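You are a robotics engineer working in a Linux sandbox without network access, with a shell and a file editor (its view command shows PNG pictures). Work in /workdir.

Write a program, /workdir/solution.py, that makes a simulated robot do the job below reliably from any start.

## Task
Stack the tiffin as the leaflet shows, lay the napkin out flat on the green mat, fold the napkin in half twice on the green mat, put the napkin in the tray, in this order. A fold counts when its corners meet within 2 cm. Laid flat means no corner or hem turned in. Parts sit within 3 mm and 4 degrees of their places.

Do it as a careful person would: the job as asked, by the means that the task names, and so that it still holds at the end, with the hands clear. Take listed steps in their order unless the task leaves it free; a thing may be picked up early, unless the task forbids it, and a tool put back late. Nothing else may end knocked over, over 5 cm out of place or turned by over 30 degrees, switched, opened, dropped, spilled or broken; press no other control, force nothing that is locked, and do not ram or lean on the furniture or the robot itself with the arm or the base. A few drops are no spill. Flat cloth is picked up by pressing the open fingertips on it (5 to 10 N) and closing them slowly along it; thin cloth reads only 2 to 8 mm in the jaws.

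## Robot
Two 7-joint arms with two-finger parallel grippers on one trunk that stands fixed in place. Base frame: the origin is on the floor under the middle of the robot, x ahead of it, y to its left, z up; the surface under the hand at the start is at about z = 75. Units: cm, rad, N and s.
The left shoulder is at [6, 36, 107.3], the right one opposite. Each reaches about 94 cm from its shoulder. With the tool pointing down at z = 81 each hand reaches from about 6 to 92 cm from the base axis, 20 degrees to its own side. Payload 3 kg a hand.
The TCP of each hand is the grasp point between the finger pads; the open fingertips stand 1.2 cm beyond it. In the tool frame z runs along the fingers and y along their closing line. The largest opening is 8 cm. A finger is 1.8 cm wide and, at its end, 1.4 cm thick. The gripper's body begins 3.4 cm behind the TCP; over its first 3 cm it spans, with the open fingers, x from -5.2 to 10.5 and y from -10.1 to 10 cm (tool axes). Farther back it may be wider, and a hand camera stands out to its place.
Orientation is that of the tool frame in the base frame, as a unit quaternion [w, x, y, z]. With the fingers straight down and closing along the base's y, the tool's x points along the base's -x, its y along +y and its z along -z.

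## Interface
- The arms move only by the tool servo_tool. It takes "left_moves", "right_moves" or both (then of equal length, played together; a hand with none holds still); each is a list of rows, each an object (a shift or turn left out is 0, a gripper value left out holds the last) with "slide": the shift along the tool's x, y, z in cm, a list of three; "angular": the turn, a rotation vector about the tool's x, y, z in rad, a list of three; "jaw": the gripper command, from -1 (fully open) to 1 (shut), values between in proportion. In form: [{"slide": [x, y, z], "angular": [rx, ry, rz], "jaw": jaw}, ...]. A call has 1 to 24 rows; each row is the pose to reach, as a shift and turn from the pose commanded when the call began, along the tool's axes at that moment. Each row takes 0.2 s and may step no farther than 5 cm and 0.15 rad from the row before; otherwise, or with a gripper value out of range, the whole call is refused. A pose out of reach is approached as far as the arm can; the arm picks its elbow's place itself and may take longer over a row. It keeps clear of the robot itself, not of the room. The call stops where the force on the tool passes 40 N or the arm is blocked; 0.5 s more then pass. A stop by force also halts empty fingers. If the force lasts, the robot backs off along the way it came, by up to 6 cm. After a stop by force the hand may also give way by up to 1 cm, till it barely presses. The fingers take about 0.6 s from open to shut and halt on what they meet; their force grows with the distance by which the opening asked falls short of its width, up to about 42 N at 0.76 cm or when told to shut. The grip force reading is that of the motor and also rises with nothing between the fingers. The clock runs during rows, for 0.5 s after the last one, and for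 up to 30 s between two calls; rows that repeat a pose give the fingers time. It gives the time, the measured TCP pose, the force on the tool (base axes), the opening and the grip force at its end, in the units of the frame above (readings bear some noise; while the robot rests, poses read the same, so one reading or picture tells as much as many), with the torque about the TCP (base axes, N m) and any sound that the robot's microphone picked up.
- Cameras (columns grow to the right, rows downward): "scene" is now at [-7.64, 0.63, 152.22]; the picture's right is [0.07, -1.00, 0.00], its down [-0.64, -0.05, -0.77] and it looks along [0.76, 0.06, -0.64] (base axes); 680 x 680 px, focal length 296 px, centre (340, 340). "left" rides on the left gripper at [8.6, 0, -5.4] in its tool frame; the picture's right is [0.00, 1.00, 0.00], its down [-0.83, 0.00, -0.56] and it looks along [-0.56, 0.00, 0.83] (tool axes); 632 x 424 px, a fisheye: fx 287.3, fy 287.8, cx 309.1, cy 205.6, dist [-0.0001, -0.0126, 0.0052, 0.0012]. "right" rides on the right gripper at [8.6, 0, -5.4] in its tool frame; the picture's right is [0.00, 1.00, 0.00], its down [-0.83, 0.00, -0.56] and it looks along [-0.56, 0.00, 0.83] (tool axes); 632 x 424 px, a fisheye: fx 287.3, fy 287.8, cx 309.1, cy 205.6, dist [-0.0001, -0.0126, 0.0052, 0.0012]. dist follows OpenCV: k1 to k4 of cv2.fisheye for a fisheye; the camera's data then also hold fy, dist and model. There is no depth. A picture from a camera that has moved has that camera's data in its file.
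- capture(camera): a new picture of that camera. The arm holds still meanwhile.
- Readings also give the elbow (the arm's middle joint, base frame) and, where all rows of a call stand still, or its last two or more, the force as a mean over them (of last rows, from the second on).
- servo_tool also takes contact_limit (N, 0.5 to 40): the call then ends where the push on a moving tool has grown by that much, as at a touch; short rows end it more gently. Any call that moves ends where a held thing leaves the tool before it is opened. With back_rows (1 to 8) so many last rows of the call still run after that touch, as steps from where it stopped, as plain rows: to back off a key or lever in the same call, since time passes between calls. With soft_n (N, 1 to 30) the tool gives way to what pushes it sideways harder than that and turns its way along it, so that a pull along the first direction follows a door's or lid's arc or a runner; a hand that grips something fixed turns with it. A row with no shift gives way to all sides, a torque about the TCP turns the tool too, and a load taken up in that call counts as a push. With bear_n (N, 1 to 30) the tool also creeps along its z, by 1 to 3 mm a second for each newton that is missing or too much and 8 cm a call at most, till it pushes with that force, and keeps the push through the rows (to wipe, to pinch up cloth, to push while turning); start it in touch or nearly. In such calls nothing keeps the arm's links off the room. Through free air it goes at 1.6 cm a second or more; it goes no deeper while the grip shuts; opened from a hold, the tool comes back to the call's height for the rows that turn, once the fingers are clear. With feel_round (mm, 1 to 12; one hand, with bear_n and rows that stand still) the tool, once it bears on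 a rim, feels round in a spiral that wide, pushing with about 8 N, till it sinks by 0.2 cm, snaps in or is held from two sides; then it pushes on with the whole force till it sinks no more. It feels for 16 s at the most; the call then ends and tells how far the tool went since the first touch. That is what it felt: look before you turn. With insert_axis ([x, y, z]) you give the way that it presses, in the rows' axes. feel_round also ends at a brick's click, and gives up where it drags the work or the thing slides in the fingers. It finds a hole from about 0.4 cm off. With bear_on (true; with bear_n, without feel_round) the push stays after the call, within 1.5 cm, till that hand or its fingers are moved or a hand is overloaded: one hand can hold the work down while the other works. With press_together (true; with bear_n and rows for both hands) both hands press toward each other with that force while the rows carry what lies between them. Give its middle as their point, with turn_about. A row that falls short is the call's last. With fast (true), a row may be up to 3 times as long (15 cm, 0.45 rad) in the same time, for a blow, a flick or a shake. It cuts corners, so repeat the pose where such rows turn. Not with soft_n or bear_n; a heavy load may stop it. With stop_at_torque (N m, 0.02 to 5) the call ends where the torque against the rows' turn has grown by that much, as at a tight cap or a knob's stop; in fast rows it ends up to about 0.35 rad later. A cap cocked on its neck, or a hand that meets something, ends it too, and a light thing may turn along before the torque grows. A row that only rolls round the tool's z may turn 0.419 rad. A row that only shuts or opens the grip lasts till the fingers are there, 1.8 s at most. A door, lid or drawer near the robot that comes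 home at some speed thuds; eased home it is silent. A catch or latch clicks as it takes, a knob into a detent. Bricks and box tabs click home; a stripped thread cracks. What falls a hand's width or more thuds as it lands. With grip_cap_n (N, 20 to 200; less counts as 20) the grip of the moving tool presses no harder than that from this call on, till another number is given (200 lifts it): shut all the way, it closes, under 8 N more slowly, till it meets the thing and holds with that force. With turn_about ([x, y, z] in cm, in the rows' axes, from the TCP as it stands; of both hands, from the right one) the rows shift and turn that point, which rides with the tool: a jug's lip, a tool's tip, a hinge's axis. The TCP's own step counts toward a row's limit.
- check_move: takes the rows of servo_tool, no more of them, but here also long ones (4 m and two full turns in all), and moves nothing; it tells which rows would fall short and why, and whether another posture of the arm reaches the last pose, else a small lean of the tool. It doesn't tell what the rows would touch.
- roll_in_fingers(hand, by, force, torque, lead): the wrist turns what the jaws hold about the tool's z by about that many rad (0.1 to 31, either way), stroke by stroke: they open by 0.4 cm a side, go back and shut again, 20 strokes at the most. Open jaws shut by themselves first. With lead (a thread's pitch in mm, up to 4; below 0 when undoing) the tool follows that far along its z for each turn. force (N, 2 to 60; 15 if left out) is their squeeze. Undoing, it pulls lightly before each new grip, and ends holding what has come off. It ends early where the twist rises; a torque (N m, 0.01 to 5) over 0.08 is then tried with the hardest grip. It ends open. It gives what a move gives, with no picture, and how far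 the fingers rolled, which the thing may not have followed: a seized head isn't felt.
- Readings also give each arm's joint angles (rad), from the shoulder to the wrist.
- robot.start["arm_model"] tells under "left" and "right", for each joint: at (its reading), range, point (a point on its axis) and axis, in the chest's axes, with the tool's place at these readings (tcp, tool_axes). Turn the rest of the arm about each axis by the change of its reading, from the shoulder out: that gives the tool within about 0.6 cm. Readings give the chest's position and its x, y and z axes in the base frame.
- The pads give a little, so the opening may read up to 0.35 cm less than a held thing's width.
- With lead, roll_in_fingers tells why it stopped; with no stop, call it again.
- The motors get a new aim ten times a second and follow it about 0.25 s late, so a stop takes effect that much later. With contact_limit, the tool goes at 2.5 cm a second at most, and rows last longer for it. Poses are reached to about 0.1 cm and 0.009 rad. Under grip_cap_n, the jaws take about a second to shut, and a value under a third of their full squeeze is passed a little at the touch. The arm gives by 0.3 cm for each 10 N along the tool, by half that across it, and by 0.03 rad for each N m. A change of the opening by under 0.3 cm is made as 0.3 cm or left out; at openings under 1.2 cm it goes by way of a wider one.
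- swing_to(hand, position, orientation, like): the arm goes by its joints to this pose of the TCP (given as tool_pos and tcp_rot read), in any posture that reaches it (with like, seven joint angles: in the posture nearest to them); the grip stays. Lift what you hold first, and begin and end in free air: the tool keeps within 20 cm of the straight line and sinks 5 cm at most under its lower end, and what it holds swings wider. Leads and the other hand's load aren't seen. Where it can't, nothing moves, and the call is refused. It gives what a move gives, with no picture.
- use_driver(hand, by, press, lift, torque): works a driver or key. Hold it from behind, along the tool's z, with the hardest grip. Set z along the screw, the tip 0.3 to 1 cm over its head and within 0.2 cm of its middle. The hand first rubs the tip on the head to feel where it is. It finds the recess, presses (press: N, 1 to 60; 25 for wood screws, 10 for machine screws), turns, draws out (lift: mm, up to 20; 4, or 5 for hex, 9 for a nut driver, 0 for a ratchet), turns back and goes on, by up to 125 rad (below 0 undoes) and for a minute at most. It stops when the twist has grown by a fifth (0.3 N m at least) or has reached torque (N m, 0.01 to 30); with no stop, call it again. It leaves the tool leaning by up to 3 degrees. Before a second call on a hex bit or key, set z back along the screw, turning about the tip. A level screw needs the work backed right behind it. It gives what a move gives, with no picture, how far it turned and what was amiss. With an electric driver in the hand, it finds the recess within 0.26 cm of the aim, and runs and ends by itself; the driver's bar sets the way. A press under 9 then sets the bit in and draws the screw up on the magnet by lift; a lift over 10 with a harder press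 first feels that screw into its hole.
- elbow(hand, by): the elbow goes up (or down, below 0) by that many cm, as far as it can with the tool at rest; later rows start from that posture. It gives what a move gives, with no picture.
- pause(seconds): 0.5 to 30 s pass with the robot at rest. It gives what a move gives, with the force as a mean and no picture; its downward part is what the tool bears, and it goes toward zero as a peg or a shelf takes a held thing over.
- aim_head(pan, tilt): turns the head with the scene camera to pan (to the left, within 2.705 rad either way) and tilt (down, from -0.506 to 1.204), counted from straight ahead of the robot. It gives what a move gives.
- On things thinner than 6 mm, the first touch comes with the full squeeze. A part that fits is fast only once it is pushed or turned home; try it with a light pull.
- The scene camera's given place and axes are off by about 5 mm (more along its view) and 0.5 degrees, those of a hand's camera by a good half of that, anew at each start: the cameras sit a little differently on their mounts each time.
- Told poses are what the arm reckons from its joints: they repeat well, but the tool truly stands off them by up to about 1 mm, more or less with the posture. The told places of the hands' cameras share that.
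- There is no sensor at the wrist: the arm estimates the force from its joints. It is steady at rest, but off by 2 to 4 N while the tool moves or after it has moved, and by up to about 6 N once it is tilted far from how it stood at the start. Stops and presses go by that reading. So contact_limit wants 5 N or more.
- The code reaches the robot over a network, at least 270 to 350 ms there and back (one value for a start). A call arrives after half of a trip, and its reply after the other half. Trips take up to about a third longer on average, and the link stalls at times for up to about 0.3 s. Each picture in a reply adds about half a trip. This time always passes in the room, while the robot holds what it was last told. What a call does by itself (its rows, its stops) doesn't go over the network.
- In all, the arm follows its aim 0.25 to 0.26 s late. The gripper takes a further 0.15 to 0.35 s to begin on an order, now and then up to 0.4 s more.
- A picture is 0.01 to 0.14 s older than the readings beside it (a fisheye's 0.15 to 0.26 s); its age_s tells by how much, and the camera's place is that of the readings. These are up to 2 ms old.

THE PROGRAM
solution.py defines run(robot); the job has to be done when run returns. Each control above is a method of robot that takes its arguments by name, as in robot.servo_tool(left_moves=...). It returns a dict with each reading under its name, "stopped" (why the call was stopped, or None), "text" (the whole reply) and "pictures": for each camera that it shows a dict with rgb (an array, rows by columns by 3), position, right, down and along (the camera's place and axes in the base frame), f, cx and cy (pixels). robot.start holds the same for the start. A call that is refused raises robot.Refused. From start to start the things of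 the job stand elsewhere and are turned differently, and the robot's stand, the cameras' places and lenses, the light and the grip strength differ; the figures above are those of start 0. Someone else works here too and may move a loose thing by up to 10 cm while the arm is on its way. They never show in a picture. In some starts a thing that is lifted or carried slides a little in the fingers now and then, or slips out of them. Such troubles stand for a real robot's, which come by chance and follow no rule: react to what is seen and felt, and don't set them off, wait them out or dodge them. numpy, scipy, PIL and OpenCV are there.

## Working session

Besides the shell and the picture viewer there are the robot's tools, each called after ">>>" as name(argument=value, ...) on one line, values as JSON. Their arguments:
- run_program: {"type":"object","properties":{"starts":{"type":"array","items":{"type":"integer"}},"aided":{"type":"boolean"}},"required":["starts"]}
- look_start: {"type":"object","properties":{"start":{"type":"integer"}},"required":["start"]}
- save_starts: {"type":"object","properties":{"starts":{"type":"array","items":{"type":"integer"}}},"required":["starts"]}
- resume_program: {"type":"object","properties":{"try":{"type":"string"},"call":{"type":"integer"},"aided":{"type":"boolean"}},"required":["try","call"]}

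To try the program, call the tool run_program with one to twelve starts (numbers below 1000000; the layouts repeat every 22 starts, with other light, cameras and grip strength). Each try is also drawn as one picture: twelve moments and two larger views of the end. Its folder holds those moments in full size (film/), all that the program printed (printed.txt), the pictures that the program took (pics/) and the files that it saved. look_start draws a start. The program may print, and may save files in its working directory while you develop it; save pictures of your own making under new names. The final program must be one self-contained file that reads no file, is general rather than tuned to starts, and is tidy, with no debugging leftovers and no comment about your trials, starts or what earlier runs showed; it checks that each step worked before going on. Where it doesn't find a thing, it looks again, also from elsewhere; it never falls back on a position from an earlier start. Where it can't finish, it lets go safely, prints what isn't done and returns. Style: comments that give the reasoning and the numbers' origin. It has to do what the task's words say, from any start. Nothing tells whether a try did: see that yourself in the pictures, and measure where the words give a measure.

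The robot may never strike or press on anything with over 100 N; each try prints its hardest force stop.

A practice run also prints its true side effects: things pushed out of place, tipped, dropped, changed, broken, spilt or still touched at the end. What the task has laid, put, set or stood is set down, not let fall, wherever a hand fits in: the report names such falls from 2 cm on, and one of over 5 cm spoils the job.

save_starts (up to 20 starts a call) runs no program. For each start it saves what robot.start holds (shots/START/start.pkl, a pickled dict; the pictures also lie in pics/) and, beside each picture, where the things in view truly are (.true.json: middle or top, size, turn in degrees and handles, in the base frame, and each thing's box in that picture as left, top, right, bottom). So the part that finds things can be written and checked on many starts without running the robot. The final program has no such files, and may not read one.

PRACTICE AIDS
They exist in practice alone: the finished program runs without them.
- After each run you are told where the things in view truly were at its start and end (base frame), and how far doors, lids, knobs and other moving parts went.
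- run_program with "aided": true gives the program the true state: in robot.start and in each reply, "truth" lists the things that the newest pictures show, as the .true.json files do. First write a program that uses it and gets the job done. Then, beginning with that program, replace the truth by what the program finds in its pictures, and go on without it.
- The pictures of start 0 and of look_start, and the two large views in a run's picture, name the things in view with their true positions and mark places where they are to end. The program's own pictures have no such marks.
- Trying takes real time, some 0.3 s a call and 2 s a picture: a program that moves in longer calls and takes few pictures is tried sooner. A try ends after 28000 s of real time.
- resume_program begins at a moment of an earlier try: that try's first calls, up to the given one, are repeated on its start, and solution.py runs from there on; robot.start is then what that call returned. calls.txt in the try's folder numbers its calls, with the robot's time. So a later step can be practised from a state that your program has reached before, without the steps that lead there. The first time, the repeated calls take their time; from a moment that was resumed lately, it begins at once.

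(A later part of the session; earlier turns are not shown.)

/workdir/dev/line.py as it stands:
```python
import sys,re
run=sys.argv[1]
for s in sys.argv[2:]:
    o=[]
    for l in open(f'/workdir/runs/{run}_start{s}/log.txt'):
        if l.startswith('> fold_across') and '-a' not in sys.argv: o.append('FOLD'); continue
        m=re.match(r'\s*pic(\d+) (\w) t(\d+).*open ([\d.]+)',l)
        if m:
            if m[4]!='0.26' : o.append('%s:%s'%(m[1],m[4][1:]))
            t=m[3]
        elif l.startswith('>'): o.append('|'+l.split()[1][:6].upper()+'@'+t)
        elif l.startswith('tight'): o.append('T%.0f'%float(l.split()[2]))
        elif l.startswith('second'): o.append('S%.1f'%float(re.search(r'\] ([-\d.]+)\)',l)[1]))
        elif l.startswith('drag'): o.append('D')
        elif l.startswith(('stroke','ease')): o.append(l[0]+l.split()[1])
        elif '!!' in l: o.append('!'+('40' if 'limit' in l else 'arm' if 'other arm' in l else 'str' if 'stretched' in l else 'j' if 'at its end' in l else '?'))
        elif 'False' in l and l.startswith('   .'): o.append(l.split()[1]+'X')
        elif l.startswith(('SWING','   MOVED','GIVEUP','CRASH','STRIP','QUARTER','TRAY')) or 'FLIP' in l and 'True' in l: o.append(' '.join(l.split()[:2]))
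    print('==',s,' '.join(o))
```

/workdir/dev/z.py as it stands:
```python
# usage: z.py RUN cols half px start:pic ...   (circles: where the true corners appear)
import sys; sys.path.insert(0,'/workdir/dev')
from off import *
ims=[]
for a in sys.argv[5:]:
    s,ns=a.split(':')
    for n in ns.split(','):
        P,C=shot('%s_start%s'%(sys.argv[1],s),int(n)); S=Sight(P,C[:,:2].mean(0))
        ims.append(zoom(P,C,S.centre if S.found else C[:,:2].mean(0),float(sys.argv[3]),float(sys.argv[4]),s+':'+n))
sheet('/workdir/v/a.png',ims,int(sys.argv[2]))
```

```bash
cd /workdir; python3 dev/line.py 074 132 134 135 136 137 138 139 140 141 142 177 195; python3 dev/f2.py 074 | cut -c1-200 | sed 's/  */ /g'
```

```text
== 132 |OPEN_U@55 12:.34 S0.8 T30 13:.48 S0.9 T24 14:.47 |OPEN_U@195 15:.35 S0.7 T30 16:.39 S0.8 T21 17:.85 |TURN_O@337 T23 18:.96 e28 19:.97 FOLD !? 20:.5 |FOLD_A@509 D 22:.27 |TRIAL@623 23:.15 24:.25 |PUT_IN@676 27:.08 28:.25 TRAY True GIVEUP time
== 134 |OPEN_U@55 12:.46 S0.9 T30 13:.48 S1.0 T20 14:.9 |TURN_O@192 !40 gatherX !arm 15:.87 |TURN_O@240 gatherX !arm !arm 16:.81 |TURN_O@281 gatherX !arm 17:.78 |TURN_O@322 |OPEN_U@322 gatherX 18:.78 |TURN_O@351 |OPEN_U@351 gatherX 19:.77 |TURN_O@380 |OPEN_U@380 20:.44 S0.7 T30 21:.36 S0.0 T21 22:.42 |OPEN_U@516 23:.38 S0.1 T25 24:.51 S0.7 T22 25:.47 GIVEUP time
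== 135 |OPEN_U@57 12:.53 S0.9 T30 13:.43 S0.8 T22 14:.88 |TURN_O@199 T22 15:.96 |TURN_O@282 T23 16:.96 s14 e28 17:.96 s13 18:.95 |TURN_O@424 !40 T23 19:.96 e28 e42 20:.95 FOLD 21:.5 |FOLD_A@616 22:.27 QUARTER REJECTED 23:.27 |TRIAL@705 24:.1 25:.25 |PUT_IN@759 28:.13 29:.22 30:.25 31:.25 TRAY True 32:.25 GIVEUP time
== 136 |OPEN_U@54 12:.33 S0.5 T30 13:.46 S0.9 T25 14:.68 |TURN_O@195 |OPEN_U@195 15:.43 S0.5 T27 16:.48 S0.9 T23 17:.42 |OPEN_U@344 18:.47 S0.9 T31 19:.4 S0.4 T22 20:.72 |TURN_O@476 T21 21:.93 s14 22:.92 FOLD 23:.49 |FOLD_A@645 D |TRIAL@762 26:.14 27:.25 28:.27 GIVEUP time
== 137 |OPEN_U@56 12:.39 S0.9 T28 13:.45 S0.9 gatherX 14:.42 S0.7 T24 15:.95 |TURN_O@220 T23 16:.96 e28 17:.96 FOLD 18:.49 |FOLD_A@387 19:.27 |TRIAL@478 20:.09 21:.23 22:.23 |PUT_IN@535 23:.23 24:.11 25:.23 26:.24 27:.24 TRAY False 28:.24 |OPEN_U@599 29:.28 30:.3 31:.3 GIVEUP time
== 138 |OPEN_U@55 12:.42 S0.9 !40 T30 13:.44 S0.0 T22 FLIP left SWING left 14:.71 |TURN_O@201 |OPEN_U@201 15:.34 S0.0 T30 16:.45 S0.6 !? T30 layX 17:.21 |OPEN_U@361 FLIP left 18:.27 FLIP left 19:.28 |OPEN_U@412 FLIP left 20:.27 S0.9 FLIP left !arm !arm T22 21:.54 S0.0 !arm gatherX 22:.54 S0.7 !arm gatherX SWING left 23:.55 |TURN_O@533 |OPEN_U@533 24:.27 S0.3 T29 25:.44 S0.3 T27 26:.58 27:.58 |TURN_O@682 GIVEUP time
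== 139 |OPEN_U@55 12:.41 S0.9 T30 13:.45 S0.7 !? !? T21 FLIP left SWING left 14:.66 |TURN_O@207 |OPEN_U@207 15:.3 S0.8 T30 16:.46 S0.7 T22 17:.85 |TURN_O@354 T19 18:.91 s28 s24 19:.93 |TURN_O@471 T22 20:.93 s14 21:.94 FOLD 22:.48 |FOLD_A@641 D |TRIAL@739 25:.12 26:.23 27:.24 GIVEUP time
== 140 |OPEN_U@54 12:.37 S0.4 T29 13:.47 S0.9 T23 14:.82 |TURN_O@191 T23 15:.95 s14 16:.94 FOLD !? !? 17:.51 |FOLD_A@369 18:.28 D 19:.27 |TRIAL@476 20:.09 21:.25 |PUT_IN@524 24:.14 25:.28 26:.29 27:.29 TRAY False 28:.29 |OPEN_U@587 29:.21 30:.25 31:.25 |OPEN_U@637 32:.22 33:.24 34:.24 GIVEUP time
== 141 |OPEN_U@57 12:.31 S0.8 T21 13:.55 14:.6 |TURN_O@158 |OPEN_U@158 15:.48 S0.5 T28 16:.4 17:.43 18:.43 |OPEN_U@266 19:.4 S0.0 !40 T29 20:.37 S0.9 T22 21:.79 |TURN_O@413 T21 22:.95 s42 s14 23:.94 FOLD 24:.49 |FOLD_A@603 25:.27 D 26:.27 |TRIAL@706 27:.09 29:.27 GIVEUP time
== 142 |OPEN_U@55 12:.42 S0.8 T24 13:.8 14:.84 |TURN_O@149 T23 15:.95 e28 s32 s14 16:.94 FOLD 17:.5 |FOLD_A@339 18:.27 D 19:.27 QUARTER REJECTED 20:.27 |TRIAL@450 21:.15 22:.27 23:.28 |PUT_IN@503 24:.28 25:.11 26:.27 27:.28 28:.28 TRAY False 29:.28 |OPEN_U@569 30:.38 31:.39 32:.39 |OPEN_U@622 33:.35 S0.7 T23 34:.5 35:.52 GIVEUP time
== 177 |OPEN_U@54 12:.31 S0.5 T22 14:.3 15:.3 |OPEN_U@155 16:.51 17:.55 |TURN_O@202 T21 !arm !? 18:.88 s28 s14 e42 s34 s0 19:.92 |TURN_O@385 T23 20:.96 e42 s14 21:.96 FOLD 22:.5 |FOLD_A@572 23:.25 |TRIAL@648 24:.09 25:.24 26:.25 |PUT_IN@701 27:.25 28:.11 29:.22 30:.27 31:.27 TRAY False 32:.27 GIVEUP time
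== 195 |OPEN_U@55 12:.35 S0.9 T30 13:.45 S0.8 gatherX !arm !arm 14:.44 S0.6 !arm !arm gatherX !arm !arm 15:.44 |OPEN_U@180 16:.42 S0.4 T23 17:.71 18:.75 |TURN_O@278 T23 19:.95 s14 e28 e42 20:.95 s15 21:.94 s10 22:.94 |TURN_O@460 T21 23:.94 e28 s35 s39 24:.88 |TURN_O@593 T23 25:.95 e28 s14 s41 26:.94 GIVEUP time
== 132 flat p19 z(NR,FR,FL,NL) [0.6 0.4 1.1 0.8] shear -0.5 gaps(NL,NR,FR,FL) 0.41 0.5 0.69 0.22
 . gather True (0.19 0.19)
 strip p20 top-bot R 0.4,0.4,0.8 L -0.3,0.0,1.4 | Q [26.57 12.54 27.05 12.8 ] [0.2 0.07 0.39 0.5 ] 0.46 S 1.0 -0.67 
 fold_along left [0. 0. 0. 0. 0. 0.] 5.8 1.0
 . gather True (0.6 7.99)
 quart p21 xy 2.2 3d 2.7 top 2.0 | 0.0,0.0,0.1 0.3,0.6,0.4 -0.1,0.0,0.5 0.4,2.1,1.8 | Q [13.09 13.02 13.77 13.01] [0.19 0.33 0.67 0.06] 0.5 S 0.95 1.95 [ 0.12 -0.13 -0.18 0.14 0.26 1.81]
 drag [-0.28 -1.81]
 quart p22 xy 1.7 3d 2.1 top 1.9 | 0.0,0.0,0.1 0.3,0.4,0.3 -0.3,-1.1,0.4 0.1,0.6,1.6 | Q [12.67 13.29 14.03 13.07] [0.15 0.29 0.6 0.14] 0.63 S 0.99 1.44 [0.43 0.95 0.13 1.22 0.19 1.42]
 carry 1 right [ 0. 0. 0. -0.1 0. -0. ]
 . gather True (6.98 0.72)
 @ hanging p23 xy 13.5 3d 20.9 top 16.6 | 0.0,0.0,0.5 3.2,11.5,14.3 2.7,11.7,16.3 3.3,13.1,16.5
 @ release p24 xy 2.4 3d 3.0 top 2.7 | 0.0,0.0,0.1 1.1,1.5,0.1 0.9,-0.9,1.2 1.2,0.0,2.7
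 quart p25 xy 2.8 3d 2.8 top 1.8 | 0.0,0.0,0.1 1.0,1.9,0.1 1.0,-0.9,0.2 1.3,-0.4,1.4 | Q [12.89 12.86 13.06 13.59] [0.27 0.24 0.33 0.1 ] 0.38 S 1.0 [0.28 0.12]
 carry 0 right [0. 0. 0. 1.43 0. 0. ]
 . gather True (6.98 0.26)
 @ hanging p27 xy 2.8 3d 3.0 top 17.7 | 0.0,0.0,2.9 0.7,0.9,3.4 0.9,-1.3,4.2 2.7,-0.7,3.9
 @ release p28 xy 2.8 3d 3.4 top 2.6 | 0.0,0.0,0.4 0.4,1.3,0.8 -2.0,0.2,0.7 0.8,0.5,2.6
 quart p30 xy 2.8 3d 3.4 top 2.6 | 0.0,0.0,0.4 0.3,1.3,0.8 -2.1,0.2,0.7 0.7,0.5,2.6 | Q [12.96 13.53 13.04 13.67] [0.2 0.24 0.66 0.09] 0.4 S 1.0 0.56 [0.31 0.47]
 TRAY True
== 135 flat p20 z(NR,FR,FL,NL) [1.2 1.5 0.1 0.1] shear 1.2 gaps(NL,NR,FR,FL) 0.48 0.67 1.28 1.33
 . gather True (0.19 0.19)
 strip p21 top-bot R -0.6,2.2,1.9 L 0.1,-0.2,0.0 | Q [26.76 13.01 27.52 13.34] [0.22 0.15 1.39 0.92] 0.39 S 1.0 0.96 
 fold_along right [ 0. 0. 0. -0.05 0.08 -0. ] 5.8 -1.0
 . gather True (3.46 0.26)
 quart p22 xy 1.1 3d 2.5 top 2.4 | 0.0,0.0,2.4 0.3,0.2,1.3 0.4,1.0,0.1 0.2,1.0,0.1 | Q [12.88 12.23 12.88 12.72] [0.18 0.12 0.13 0.96] 1.0 S 1.0 0.92 [-0.2 0.37 -0.5 -0.5 -0.05 -0.43]
 QUARTER REJECTED
 carry 0 left [ 0. 0. 0. -1.57 0. -0. ]
 . gather True (0.3 4.53)
 @ hanging p24 xy 5.4 3d 8.1 top 15.9 | 0.0,0.0,6.2 -2.4,-0.2,4.9 -4.6,0.2,4.3 -4.4,-3.1,0.1
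 @ release p25 xy 4.3 3d 4.5 top 2.7 | 0.0,0.0,2.4 0.3,-0.8,1.3 0.5,-0.2,0.1 1.8,-3.9,1.1
 quart p26 xy 4.1 3d 4.3 top 2.6 | 0.0,0.0,2.4 0.2,-0.7,1.3 0.2,-0.1,0.1 1.5,-3.8,1.1 | Q [11.65 13.3 15.68 12.97] [0.14 0.13 0.67 0.54] 0.49 S 1.0 [-0.28 0.01]
 carry 2 left [ 0. 0. 0. -1.53 0. -0. ]
 . gather True (0.29 8.0)
 @ hanging p28 xy 5.5 3d 5.6 top 18.7 | 0.0,0.0,15.5 1.5,-1.4,15.5 2.8,-1.8,14.2 0.4,-5.5,14.6
 @ release p29 xy 5.6 3d 7.8 top 9.2 | 0.0,0.0,5.8 0.6,-1.2,1.6 0.9,-0.6,0.4 0.3,-5.6,0.4
 quart p31 xy 5.0 3d 5.4 top 2.4 | 0.0,0.0,2.4 0.5,-0.7,1.5 0.8,-0.2,0.4 0.5,-5.0,0.3 | Q [13.1 12.56 12.33 12.84] [0.15 0.21 0.1 0.51] 0.25 S 1.0 0.31 [-0.28 0.14]
 TRAY True
== 136 flat p22 z(NR,FR,FL,NL) [0.8 0.7 1.3 0.1] shear -3.0 gaps(NL,NR,FR,FL) 0.44 1.3 0.2 0.47
 . gather True (0.2 0.2)
 strip p23 top-bot R 0.4,-2.0,2.7 L -0.2,-1.7,1.0 | Q [25.89 12.66 28.27 12.34] [0.15 0.03 0.23 0.45] 0.56 S 1.0 -1.69 
 fold_along left [0. 0. 0. 0.04 0.04 0. ] 5.0 1.0
 . gather True (0.92 7.99)
 quart p24 xy 2.2 3d 2.2 top 1.8 | 0.0,0.0,0.0 0.7,-2.1,0.4 0.9,-1.7,0.4 1.5,-0.5,1.2 | Q [12.56 13.15 13.65 13.13] [0.14 0.28 0.65 0.15] 0.25 S 0.98 1.9 [-0.14 -0.42 -0.44 0.56 0.48 1.38]
 drag [-0.67 -1.33]
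 quart p25 xy 2.3 3d 2.3 top 1.7 | 0.0,0.0,0.1 0.4,-2.3,0.1 0.6,-2.0,0.2 0.7,-1.6,1.3 | Q [12.66 13.04 13.89 13.15] [0.04 0.1 0.42 0.63] 0.31 S 1.0 1.03 [ 0.53 -0. 0.23 0.98 0.24 0.53]
 carry 1 right [ 0. 0. 0. -0.09 0. -0. ]
 . gather True (4.52 0.36)
 @ hanging p26 xy 10.0 3d 21.1 top 18.7 | 0.0,0.0,0.1 4.8,4.9,15.3 5.0,4.5,15.7 6.7,7.4,18.7
 @ release p27 xy 9.1 3d 9.3 top 3.6 | 0.0,0.0,0.0 3.5,-6.8,0.1 3.9,-7.1,0.1 5.4,-7.3,1.8
 quart p28 xy 8.9 3d 9.0 top 2.7 | 0.0,0.0,0.1 3.1,-7.5,0.1 4.4,-7.7,0.1 5.3,-7.2,0.6 | Q [13.44 12.62 15.11 13.29] [0.12 0.52 0.14 1.83] 0.83 S 1.0 [ 0.32 -0.38]
== 137 flat p17 z(NR,FR,FL,NL) [0.1 0.1 0.6 0.1] shear -1.7 gaps(NL,NR,FR,FL) 0.45 0.25 0.8 0.52
 . gather True (0.19 0.2)
 strip p18 top-bot R 0.2,-0.8,0.2 L 0.3,-1.3,0.6 | Q [26.59 13.02 27.81 13.27] [0.16 0.21 0.69 0.6 ] 0.57 S 1.0 -1.75 
 fold_along left [0. 0. 0. 0.03 0. 0. ] 5.8 1.0
 . gather True (1.16 8.01)
 quart p19 xy 1.1 3d 1.1 top 1.1 | 0.0,0.0,0.1 0.2,-1.0,0.3 0.4,0.1,0.1 0.8,-0.2,0.7 | Q [13.01 13.01 13. 12.33] [0.13 0.26 0.38 0.09] 0.79 S 1.0 1.07 [-0.14 -0.37 -0.44 0.66 0.12 0.28]
 carry 0 right [0. 0. 0. 1.54 0. 0. ]
 . gather True (7.04 0.68)
 @ hanging p20 xy 3.0 3d 3.1 top 16.5 | 0.0,0.0,4.9 0.6,-1.5,5.5 2.1,-0.6,5.5 2.8,-1.1,5.5
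 @ release p21 xy 2.4 3d 2.7 top 3.3 | 0.0,0.0,0.1 0.7,-1.2,0.1 1.5,-0.8,0.4 2.2,-1.0,1.3
 quart p22 xy 2.7 3d 2.7 top 2.5 | 0.0,0.0,0.1 0.8,-1.2,0.1 1.8,-0.8,0.2 2.5,-0.9,0.6 | Q [12.67 11.13 13.12 11.48] [0.37 0.55 0.5 0.16] 0.85 S 0.98 [0.45 0.21]
 carry 1 right [ 0. 0. 0. -0. 0. -0.]
 . gather True (7.04 0.31)
 @ hanging p24 xy 5.6 3d 6.9 top 18.3 | 0.0,0.0,14.1 2.9,1.6,15.4 3.9,1.4,15.2 5.2,2.0,18.1
 @ release p25 xy 2.8 3d 2.9 top 3.7 | 0.0,0.0,0.4 0.0,-1.4,0.6 1.0,-0.7,0.3 2.2,-1.8,0.8
 quart p27 xy 2.5 3d 2.6 top 2.7 | 0.0,0.0,0.3 0.3,-1.8,0.7 1.2,-1.3,0.4 2.1,-1.4,0.7 | Q [12.75 11.76 13.24 12.41] [0.61 0.11 0.45 0.08] 0.48 S 1.0 0.44 [0.25 0.35]
 TRAY False
== 139 flat p21 z(NR,FR,FL,NL) [0.2 0.1 1.1 0.1] shear -1.2 gaps(NL,NR,FR,FL) 0.19 1. 0.93 0.29
 . gather True (0.19 0.19)
 strip p22 top-bot R 0.6,-0.8,-0.6 L 0.3,-0.7,0.8 | Q [25.98 13.15 27.47 13.06] [0.09 0.18 1.32 0.05] 0.48 S 0.99 -0.25 
 fold_along left [ 0. 0. 0. 0.05 -0.15 -0.01] 5.8 -1.0
 . gather True (0.24 5.4)
 quart p23 xy 2.8 3d 2.9 top 1.6 | 0.0,0.0,0.4 0.6,1.9,1.2 1.9,2.1,0.9 1.5,2.3,0.6 | Q [13.36 11.91 13.22 13.53] [0.18 0.08 0.14 0.23] 0.55 S 0.92 1.94 [ 0.18 -0.04 -0.12 -0.06 -1.2 -1.41]
 drag [1.22 1.37]
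 quart p24 xy 1.9 3d 2.1 top 1.7 | 0.0,0.0,0.5 0.4,1.9,1.3 1.0,1.4,0.5 0.5,1.4,0.3 | Q [13.36 12.99 13.71 13.4 ] [0.24 0.62 0.08 0.27] 0.34 S 0.96 1.09 [ 0.15 -0.65 -0.15 -0.67 -0.03 -1.08]
 carry 2 left [ 0. 0. 0. -1.52 0. -0. ]
 . gather True (0.72 5.4)
 @ hanging p25 xy 3.8 3d 4.9 top 16.7 | 0.0,0.0,16.3 0.6,3.7,15.9 1.4,2.6,14.9 1.3,3.6,13.2
 @ release p26 xy 3.0 3d 3.9 top 3.5 | 0.0,0.0,3.1 0.9,2.9,1.2 0.7,2.1,0.1 0.4,2.5,0.1
 quart p27 xy 3.2 3d 3.6 top 3.1 | 0.0,0.0,2.5 0.3,3.2,0.9 0.5,2.4,0.2 -0.1,2.5,0.1 | Q [13.14 12.14 13.28 12.06] [0.26 0.2 0.57 0.16] 0.81 S 0.91 [ 0.72 -0.96]
== 140 flat p16 z(NR,FR,FL,NL) [0.4 0.1 1.1 0.1] shear -0.9 gaps(NL,NR,FR,FL) 0.47 0.24 0.83 0. 
 . gather True (0.2 0.2)
 strip p17 top-bot R -0.3,-0.5,-0.5 L 1.8,-1.7,0.9 | Q [26.88 13.66 28.18 13.04] [0.21 0.25 0.8 1.49] 0.23 S 1.0 -1.45 
 fold_along left [ 0. 0. 0. -0.02 0. -0. ] 5.8 1.0
 . gather True (0.28 7.96)
 quart p18 xy 4.8 3d 4.8 top 2.0 | 0.0,0.0,0.7 -0.3,-0.6,0.1 -3.8,2.7,0.2 -1.6,1.1,1.1 | Q [14.77 12.83 14.42 12.79] [0.2 0.06 0.69 0.21] 0.42 S 0.88 3.0 [ 0.39 -0.16 0.09 0.66 -0.82 2.59]
 drag [ 0.98 -2.42]
 quart p19 xy 4.3 3d 4.3 top 1.7 | 0.0,0.0,0.6 -0.3,-0.8,0.1 -3.4,2.2,0.2 -0.9,0.1,0.9 | Q [13.72 13.07 14.1 12.91] [0.09 0.15 0.65 0.43] 0.4 S 1.0 1.76 [ 0.41 -0.13 0.11 0.69 -0.61 1.31]
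 carry 0 right [0. 0. 0. 1.5 0. 0. ]
 . gather True (6.96 0.32)
 @ hanging p20 xy 3.0 3d 6.7 top 16.1 | 0.0,0.0,0.1 0.5,-1.9,3.4 1.6,0.9,6.5 2.6,-1.5,4.7
 @ release p21 xy 3.4 3d 3.6 top 2.4 | 0.0,0.0,0.1 -1.1,-1.7,1.0 -2.9,1.0,1.1 -1.8,-2.2,2.2
 quart p22 xy 3.6 3d 3.7 top 2.3 | 0.0,0.0,0.1 -1.0,-2.0,0.9 -2.8,1.1,1.1 -1.6,-2.2,2.2 | Q [13.33 12.54 13.61 13.46] [0.32 0.9 0.55 0.8 ] 0.88 S 1.0 [-0.42 0.49]
 carry 1 right [ 0. 0. 0. -0.11 0. -0. ]
 . gather True (6.96 0.28)
 @ hanging p24 xy 7.2 3d 16.5 top 17.6 | 0.0,0.0,2.1 -4.5,-5.3,14.9 -6.2,-3.7,14.5 -4.6,-3.4,17.6
 @ release p25 xy 15.4 3d 15.7 top 4.4 | 0.0,0.0,3.1 -3.6,-15.0,0.4 -5.2,-11.7,0.5 -2.7,-13.4,1.7
 quart p27 xy 15.7 3d 15.9 top 4.4 | 0.0,0.0,3.1 -3.0,-15.4,0.4 -5.3,-11.5,0.4 -2.7,-13.5,0.8 | Q [15.92 12.85 12.17 16.57] [0.86 2.02 2.11 0.83] 3.7 S 0.81 5.59 [4.52 3.3 ]
 TRAY False
== 141 flat p23 z(NR,FR,FL,NL) [1.3 0.9 1.4 0.1] shear -2.2 gaps(NL,NR,FR,FL) 0.71 0. 0.33 0.86
 . gather True (0.19 0.2)
 strip p24 top-bot R -0.4,-1.0,1.4 L -0.5,-2.1,1.2 | Q [26.65 12.07 27.93 13.01] [0.03 0.06 0.26 1.23] 0.44 S 1.0 -1.82 
 fold_along left [ 0. 0. 0. -0.01 0. -0. ] 5.8 1.0
 . gather True (0.49 5.41)
 quart p25 xy 3.0 3d 3.1 top 1.6 | 0.0,0.0,0.1 -0.2,-0.9,0.8 -2.4,1.2,0.3 -1.2,0.3,1.5 | Q [13.33 13.97 14.19 12.95] [0.22 1.3 0.38 0.03] 0.24 S 0.96 1.59 [ 0.15 -0.05 -0.15 1.02 -0.54 1.39]
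 drag [ 0.54 -1.06]
 quart p26 xy 2.6 3d 2.6 top 1.5 | 0.0,0.0,0.1 0.0,-1.1,0.6 -2.0,0.6,0.4 -0.7,-0.3,1.4 | Q [13.12 13.59 14.16 13.07] [0.27 0.55 0.3 0.08] 0.14 S 1.0 1.13 [ 0.22 0.05 -0.08 1.12 -0.2 0.83]
 carry 0 right [0. 0. 0. 1.5 0. 0. ]
 . gather True (6.99 0.87)
 @ hanging p27 xy 3.2 3d 3.6 top 17.2 | 0.0,0.0,3.3 1.5,-2.1,4.1 1.0,-0.5,5.9 2.8,-1.5,4.9
 @ release p28 xy 3.4 3d 3.5 top 2.8 | 0.0,0.0,0.1 -0.9,-3.3,0.7 -2.5,-1.4,0.2 -1.2,-2.4,1.6
 quart p29 xy 3.4 3d 3.5 top 1.7 | 0.0,0.0,0.1 -0.9,-3.3,0.6 -2.5,-1.4,0.2 -1.1,-2.4,1.6 | Q [12.31 15.69 14.89 12.57] [0.45 0.49 2.7 0.21] 0.67 S 0.98 [-2.45 0.98]
== 142 flat p16 z(NR,FR,FL,NL) [0.5 0.4 1.4 0.1] shear -1.4 gaps(NL,NR,FR,FL) 0.64 0.28 0.29 0.3 
 . gather True (0.21 0.19)
 strip p17 top-bot R 0.4,-0.6,0.7 L -0.3,-0.8,0.5 | Q [26.28 12.16 27.81 13.09] [0.16 0.23 0.1 1.18] 0.48 S 1.0 -1.16 
 fold_along left [ 0. 0. 0. -0.05 0. -0. ] 5.8 1.0
 . gather True (0.67 8.0)
 quart p18 xy 2.8 3d 2.8 top 1.5 | 0.0,0.0,0.1 0.3,-0.4,0.3 -1.7,-2.2,0.5 -1.0,-1.6,0.9 | Q [13.47 14.68 14.18 12.8 ] [0.38 0.28 1.42 0.05] 0.41 S 1.0 2.47 [ 0.5 1.85 0.2 2.46 -0.9 0.68]
 drag [1.14 0.76]
 quart p19 xy 2.6 3d 2.7 top 1.7 | 0.0,0.0,0.1 0.3,-0.4,0.2 -1.6,-2.1,0.5 0.2,-0.8,0.6 | Q [13.32 13.24 14.76 13.13] [0.29 0.1 1.61 0.05] 0.23 S 0.99 2.36 [0.62 1.73 0.32 2.34 0.33 1.42]
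 QUARTER REJECTED
 carry 1 right [ 0. 0. 0. -0.18 0. -0. ]
 . gather True (6.97 0.63)
 @ hanging p21 xy 11.8 3d 21.3 top 18.0 | 0.0,0.0,0.1 4.1,9.2,15.6 1.8,9.6,15.6 4.4,10.9,17.9
 @ release p22 xy 4.5 3d 4.5 top 2.6 | 0.0,0.0,0.1 1.8,-3.1,0.1 -1.2,-4.3,0.1 1.3,-4.1,0.5
 quart p23 xy 4.8 3d 4.8 top 2.6 | 0.0,0.0,0.0 1.8,-3.1,0.1 -1.2,-4.6,0.1 1.3,-4.1,0.3 | Q [13.41 13.18 14.43 13.1 ] [0.39 0.2 1.05 0.19] 0.33 S 1.0 [0.62 0.67]
 carry 0 right [0. 0. 0. 1.3 0. 0. ]
 . gather True (6.97 0.29)
 @ hanging p25 xy 7.7 3d 8.9 top 17.3 | 0.0,0.0,0.9 1.4,-7.1,3.7 0.5,-7.7,5.4 2.0,-6.9,4.4
 @ release p26 xy 8.1 3d 8.1 top 3.2 | 0.0,0.0,0.9 2.4,-6.8,0.4 0.1,-8.1,0.4 2.1,-7.8,1.0
 quart p28 xy 8.1 3d 8.1 top 2.7 | 0.0,0.0,0.9 2.5,-6.8,0.4 0.3,-8.1,0.4 2.2,-7.8,1.0 | Q [12.88 12.79 16.92 14.38] [0.08 0.22 0.36 1.03] 0.66 S 1.0 0.67 [0.66 0.12]
 TRAY False
== 177 flat p21 z(NR,FR,FL,NL) [0.2 0.3 0.6 0.1] shear -0.8 gaps(NL,NR,FR,FL) 0.55 0.77 0.58 0.79
 . gather True (0.18 0.18)
 strip p22 top-bot R 0.5,0.0,0.9 L 0.2,-1.0,0.7 | Q [27.06 12.68 27.42 13.59] [0.09 0.2 0.14 0.5 ] 0.44 S 1.0 -0.35 
 fold_along right [ 0. 0. 0. -0. 0. -0.] 5.8 1.0
 . gather True (5.38 0.48)
 quart p23 xy 0.9 3d 1.4 top 1.6 | 0.0,0.0,0.1 0.5,0.1,0.7 -0.3,-0.2,0.7 0.1,0.5,1.4 | Q [12.85 12.73 13.03 12.47] [0.13 0.25 0.25 0.03] 0.4 S 1.0 0.86 [ 0.47 -0.24 0.17 -0.19 -0.1 0.42]
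 carry 0 right [0. 0. 0. 1.55 0. 0. ]
 . gather True (5.38 0.63)
 @ hanging p24 xy 2.1 3d 3.5 top 16.2 | 0.0,0.0,2.6 0.9,-0.7,3.2 1.7,-0.8,3.7 1.9,-1.0,5.4
 @ release p25 xy 1.5 3d 1.7 top 2.2 | 0.0,0.0,0.1 0.4,-1.1,0.1 1.1,-0.9,0.7 1.1,-1.0,1.0
 quart p26 xy 1.4 3d 1.6 top 1.6 | 0.0,0.0,0.1 0.4,-1.0,0.1 1.1,-0.8,0.7 1.0,-0.9,1.0 | Q [12.54 12.41 13.01 12.54] [0.14 0.18 0.31 0.22] 0.45 S 1.0 [0.4 0.4]
 carry 1 right [0. 0. 0. 0.08 0. 0. ]
 . gather True (5.38 0.52)
 @ hanging p28 xy 3.7 3d 5.2 top 18.1 | 0.0,0.0,14.5 0.8,1.5,14.7 2.4,1.2,17.5 2.9,2.3,18.1
 @ release p29 xy 2.0 3d 8.2 top 10.0 | 0.0,0.0,0.7 -0.6,-1.2,1.4 0.6,-0.2,8.3 0.9,0.1,8.8
 quart p31 xy 3.6 3d 3.7 top 2.1 | 0.0,0.0,0.4 -0.6,-1.3,1.0 1.5,-3.1,0.4 1.7,-3.2,0.9 | Q [14.38 12.05 14.78 12.86] [0.12 0. 0.04 0.13] 0.44 S 1.0 3.06 [0.58 3. ]
 TRAY False
```

```bash
cd /workdir; rm -f v/a.png; python3 dev/z.py 074 6 16 8.3 140:16,17,18 141:23,24,25 142:16,17,18 136:22,23,24 132:19,20,21 135:20,21,22 137:17,18,19 177:21,22,23
```

```text
(no output)
```

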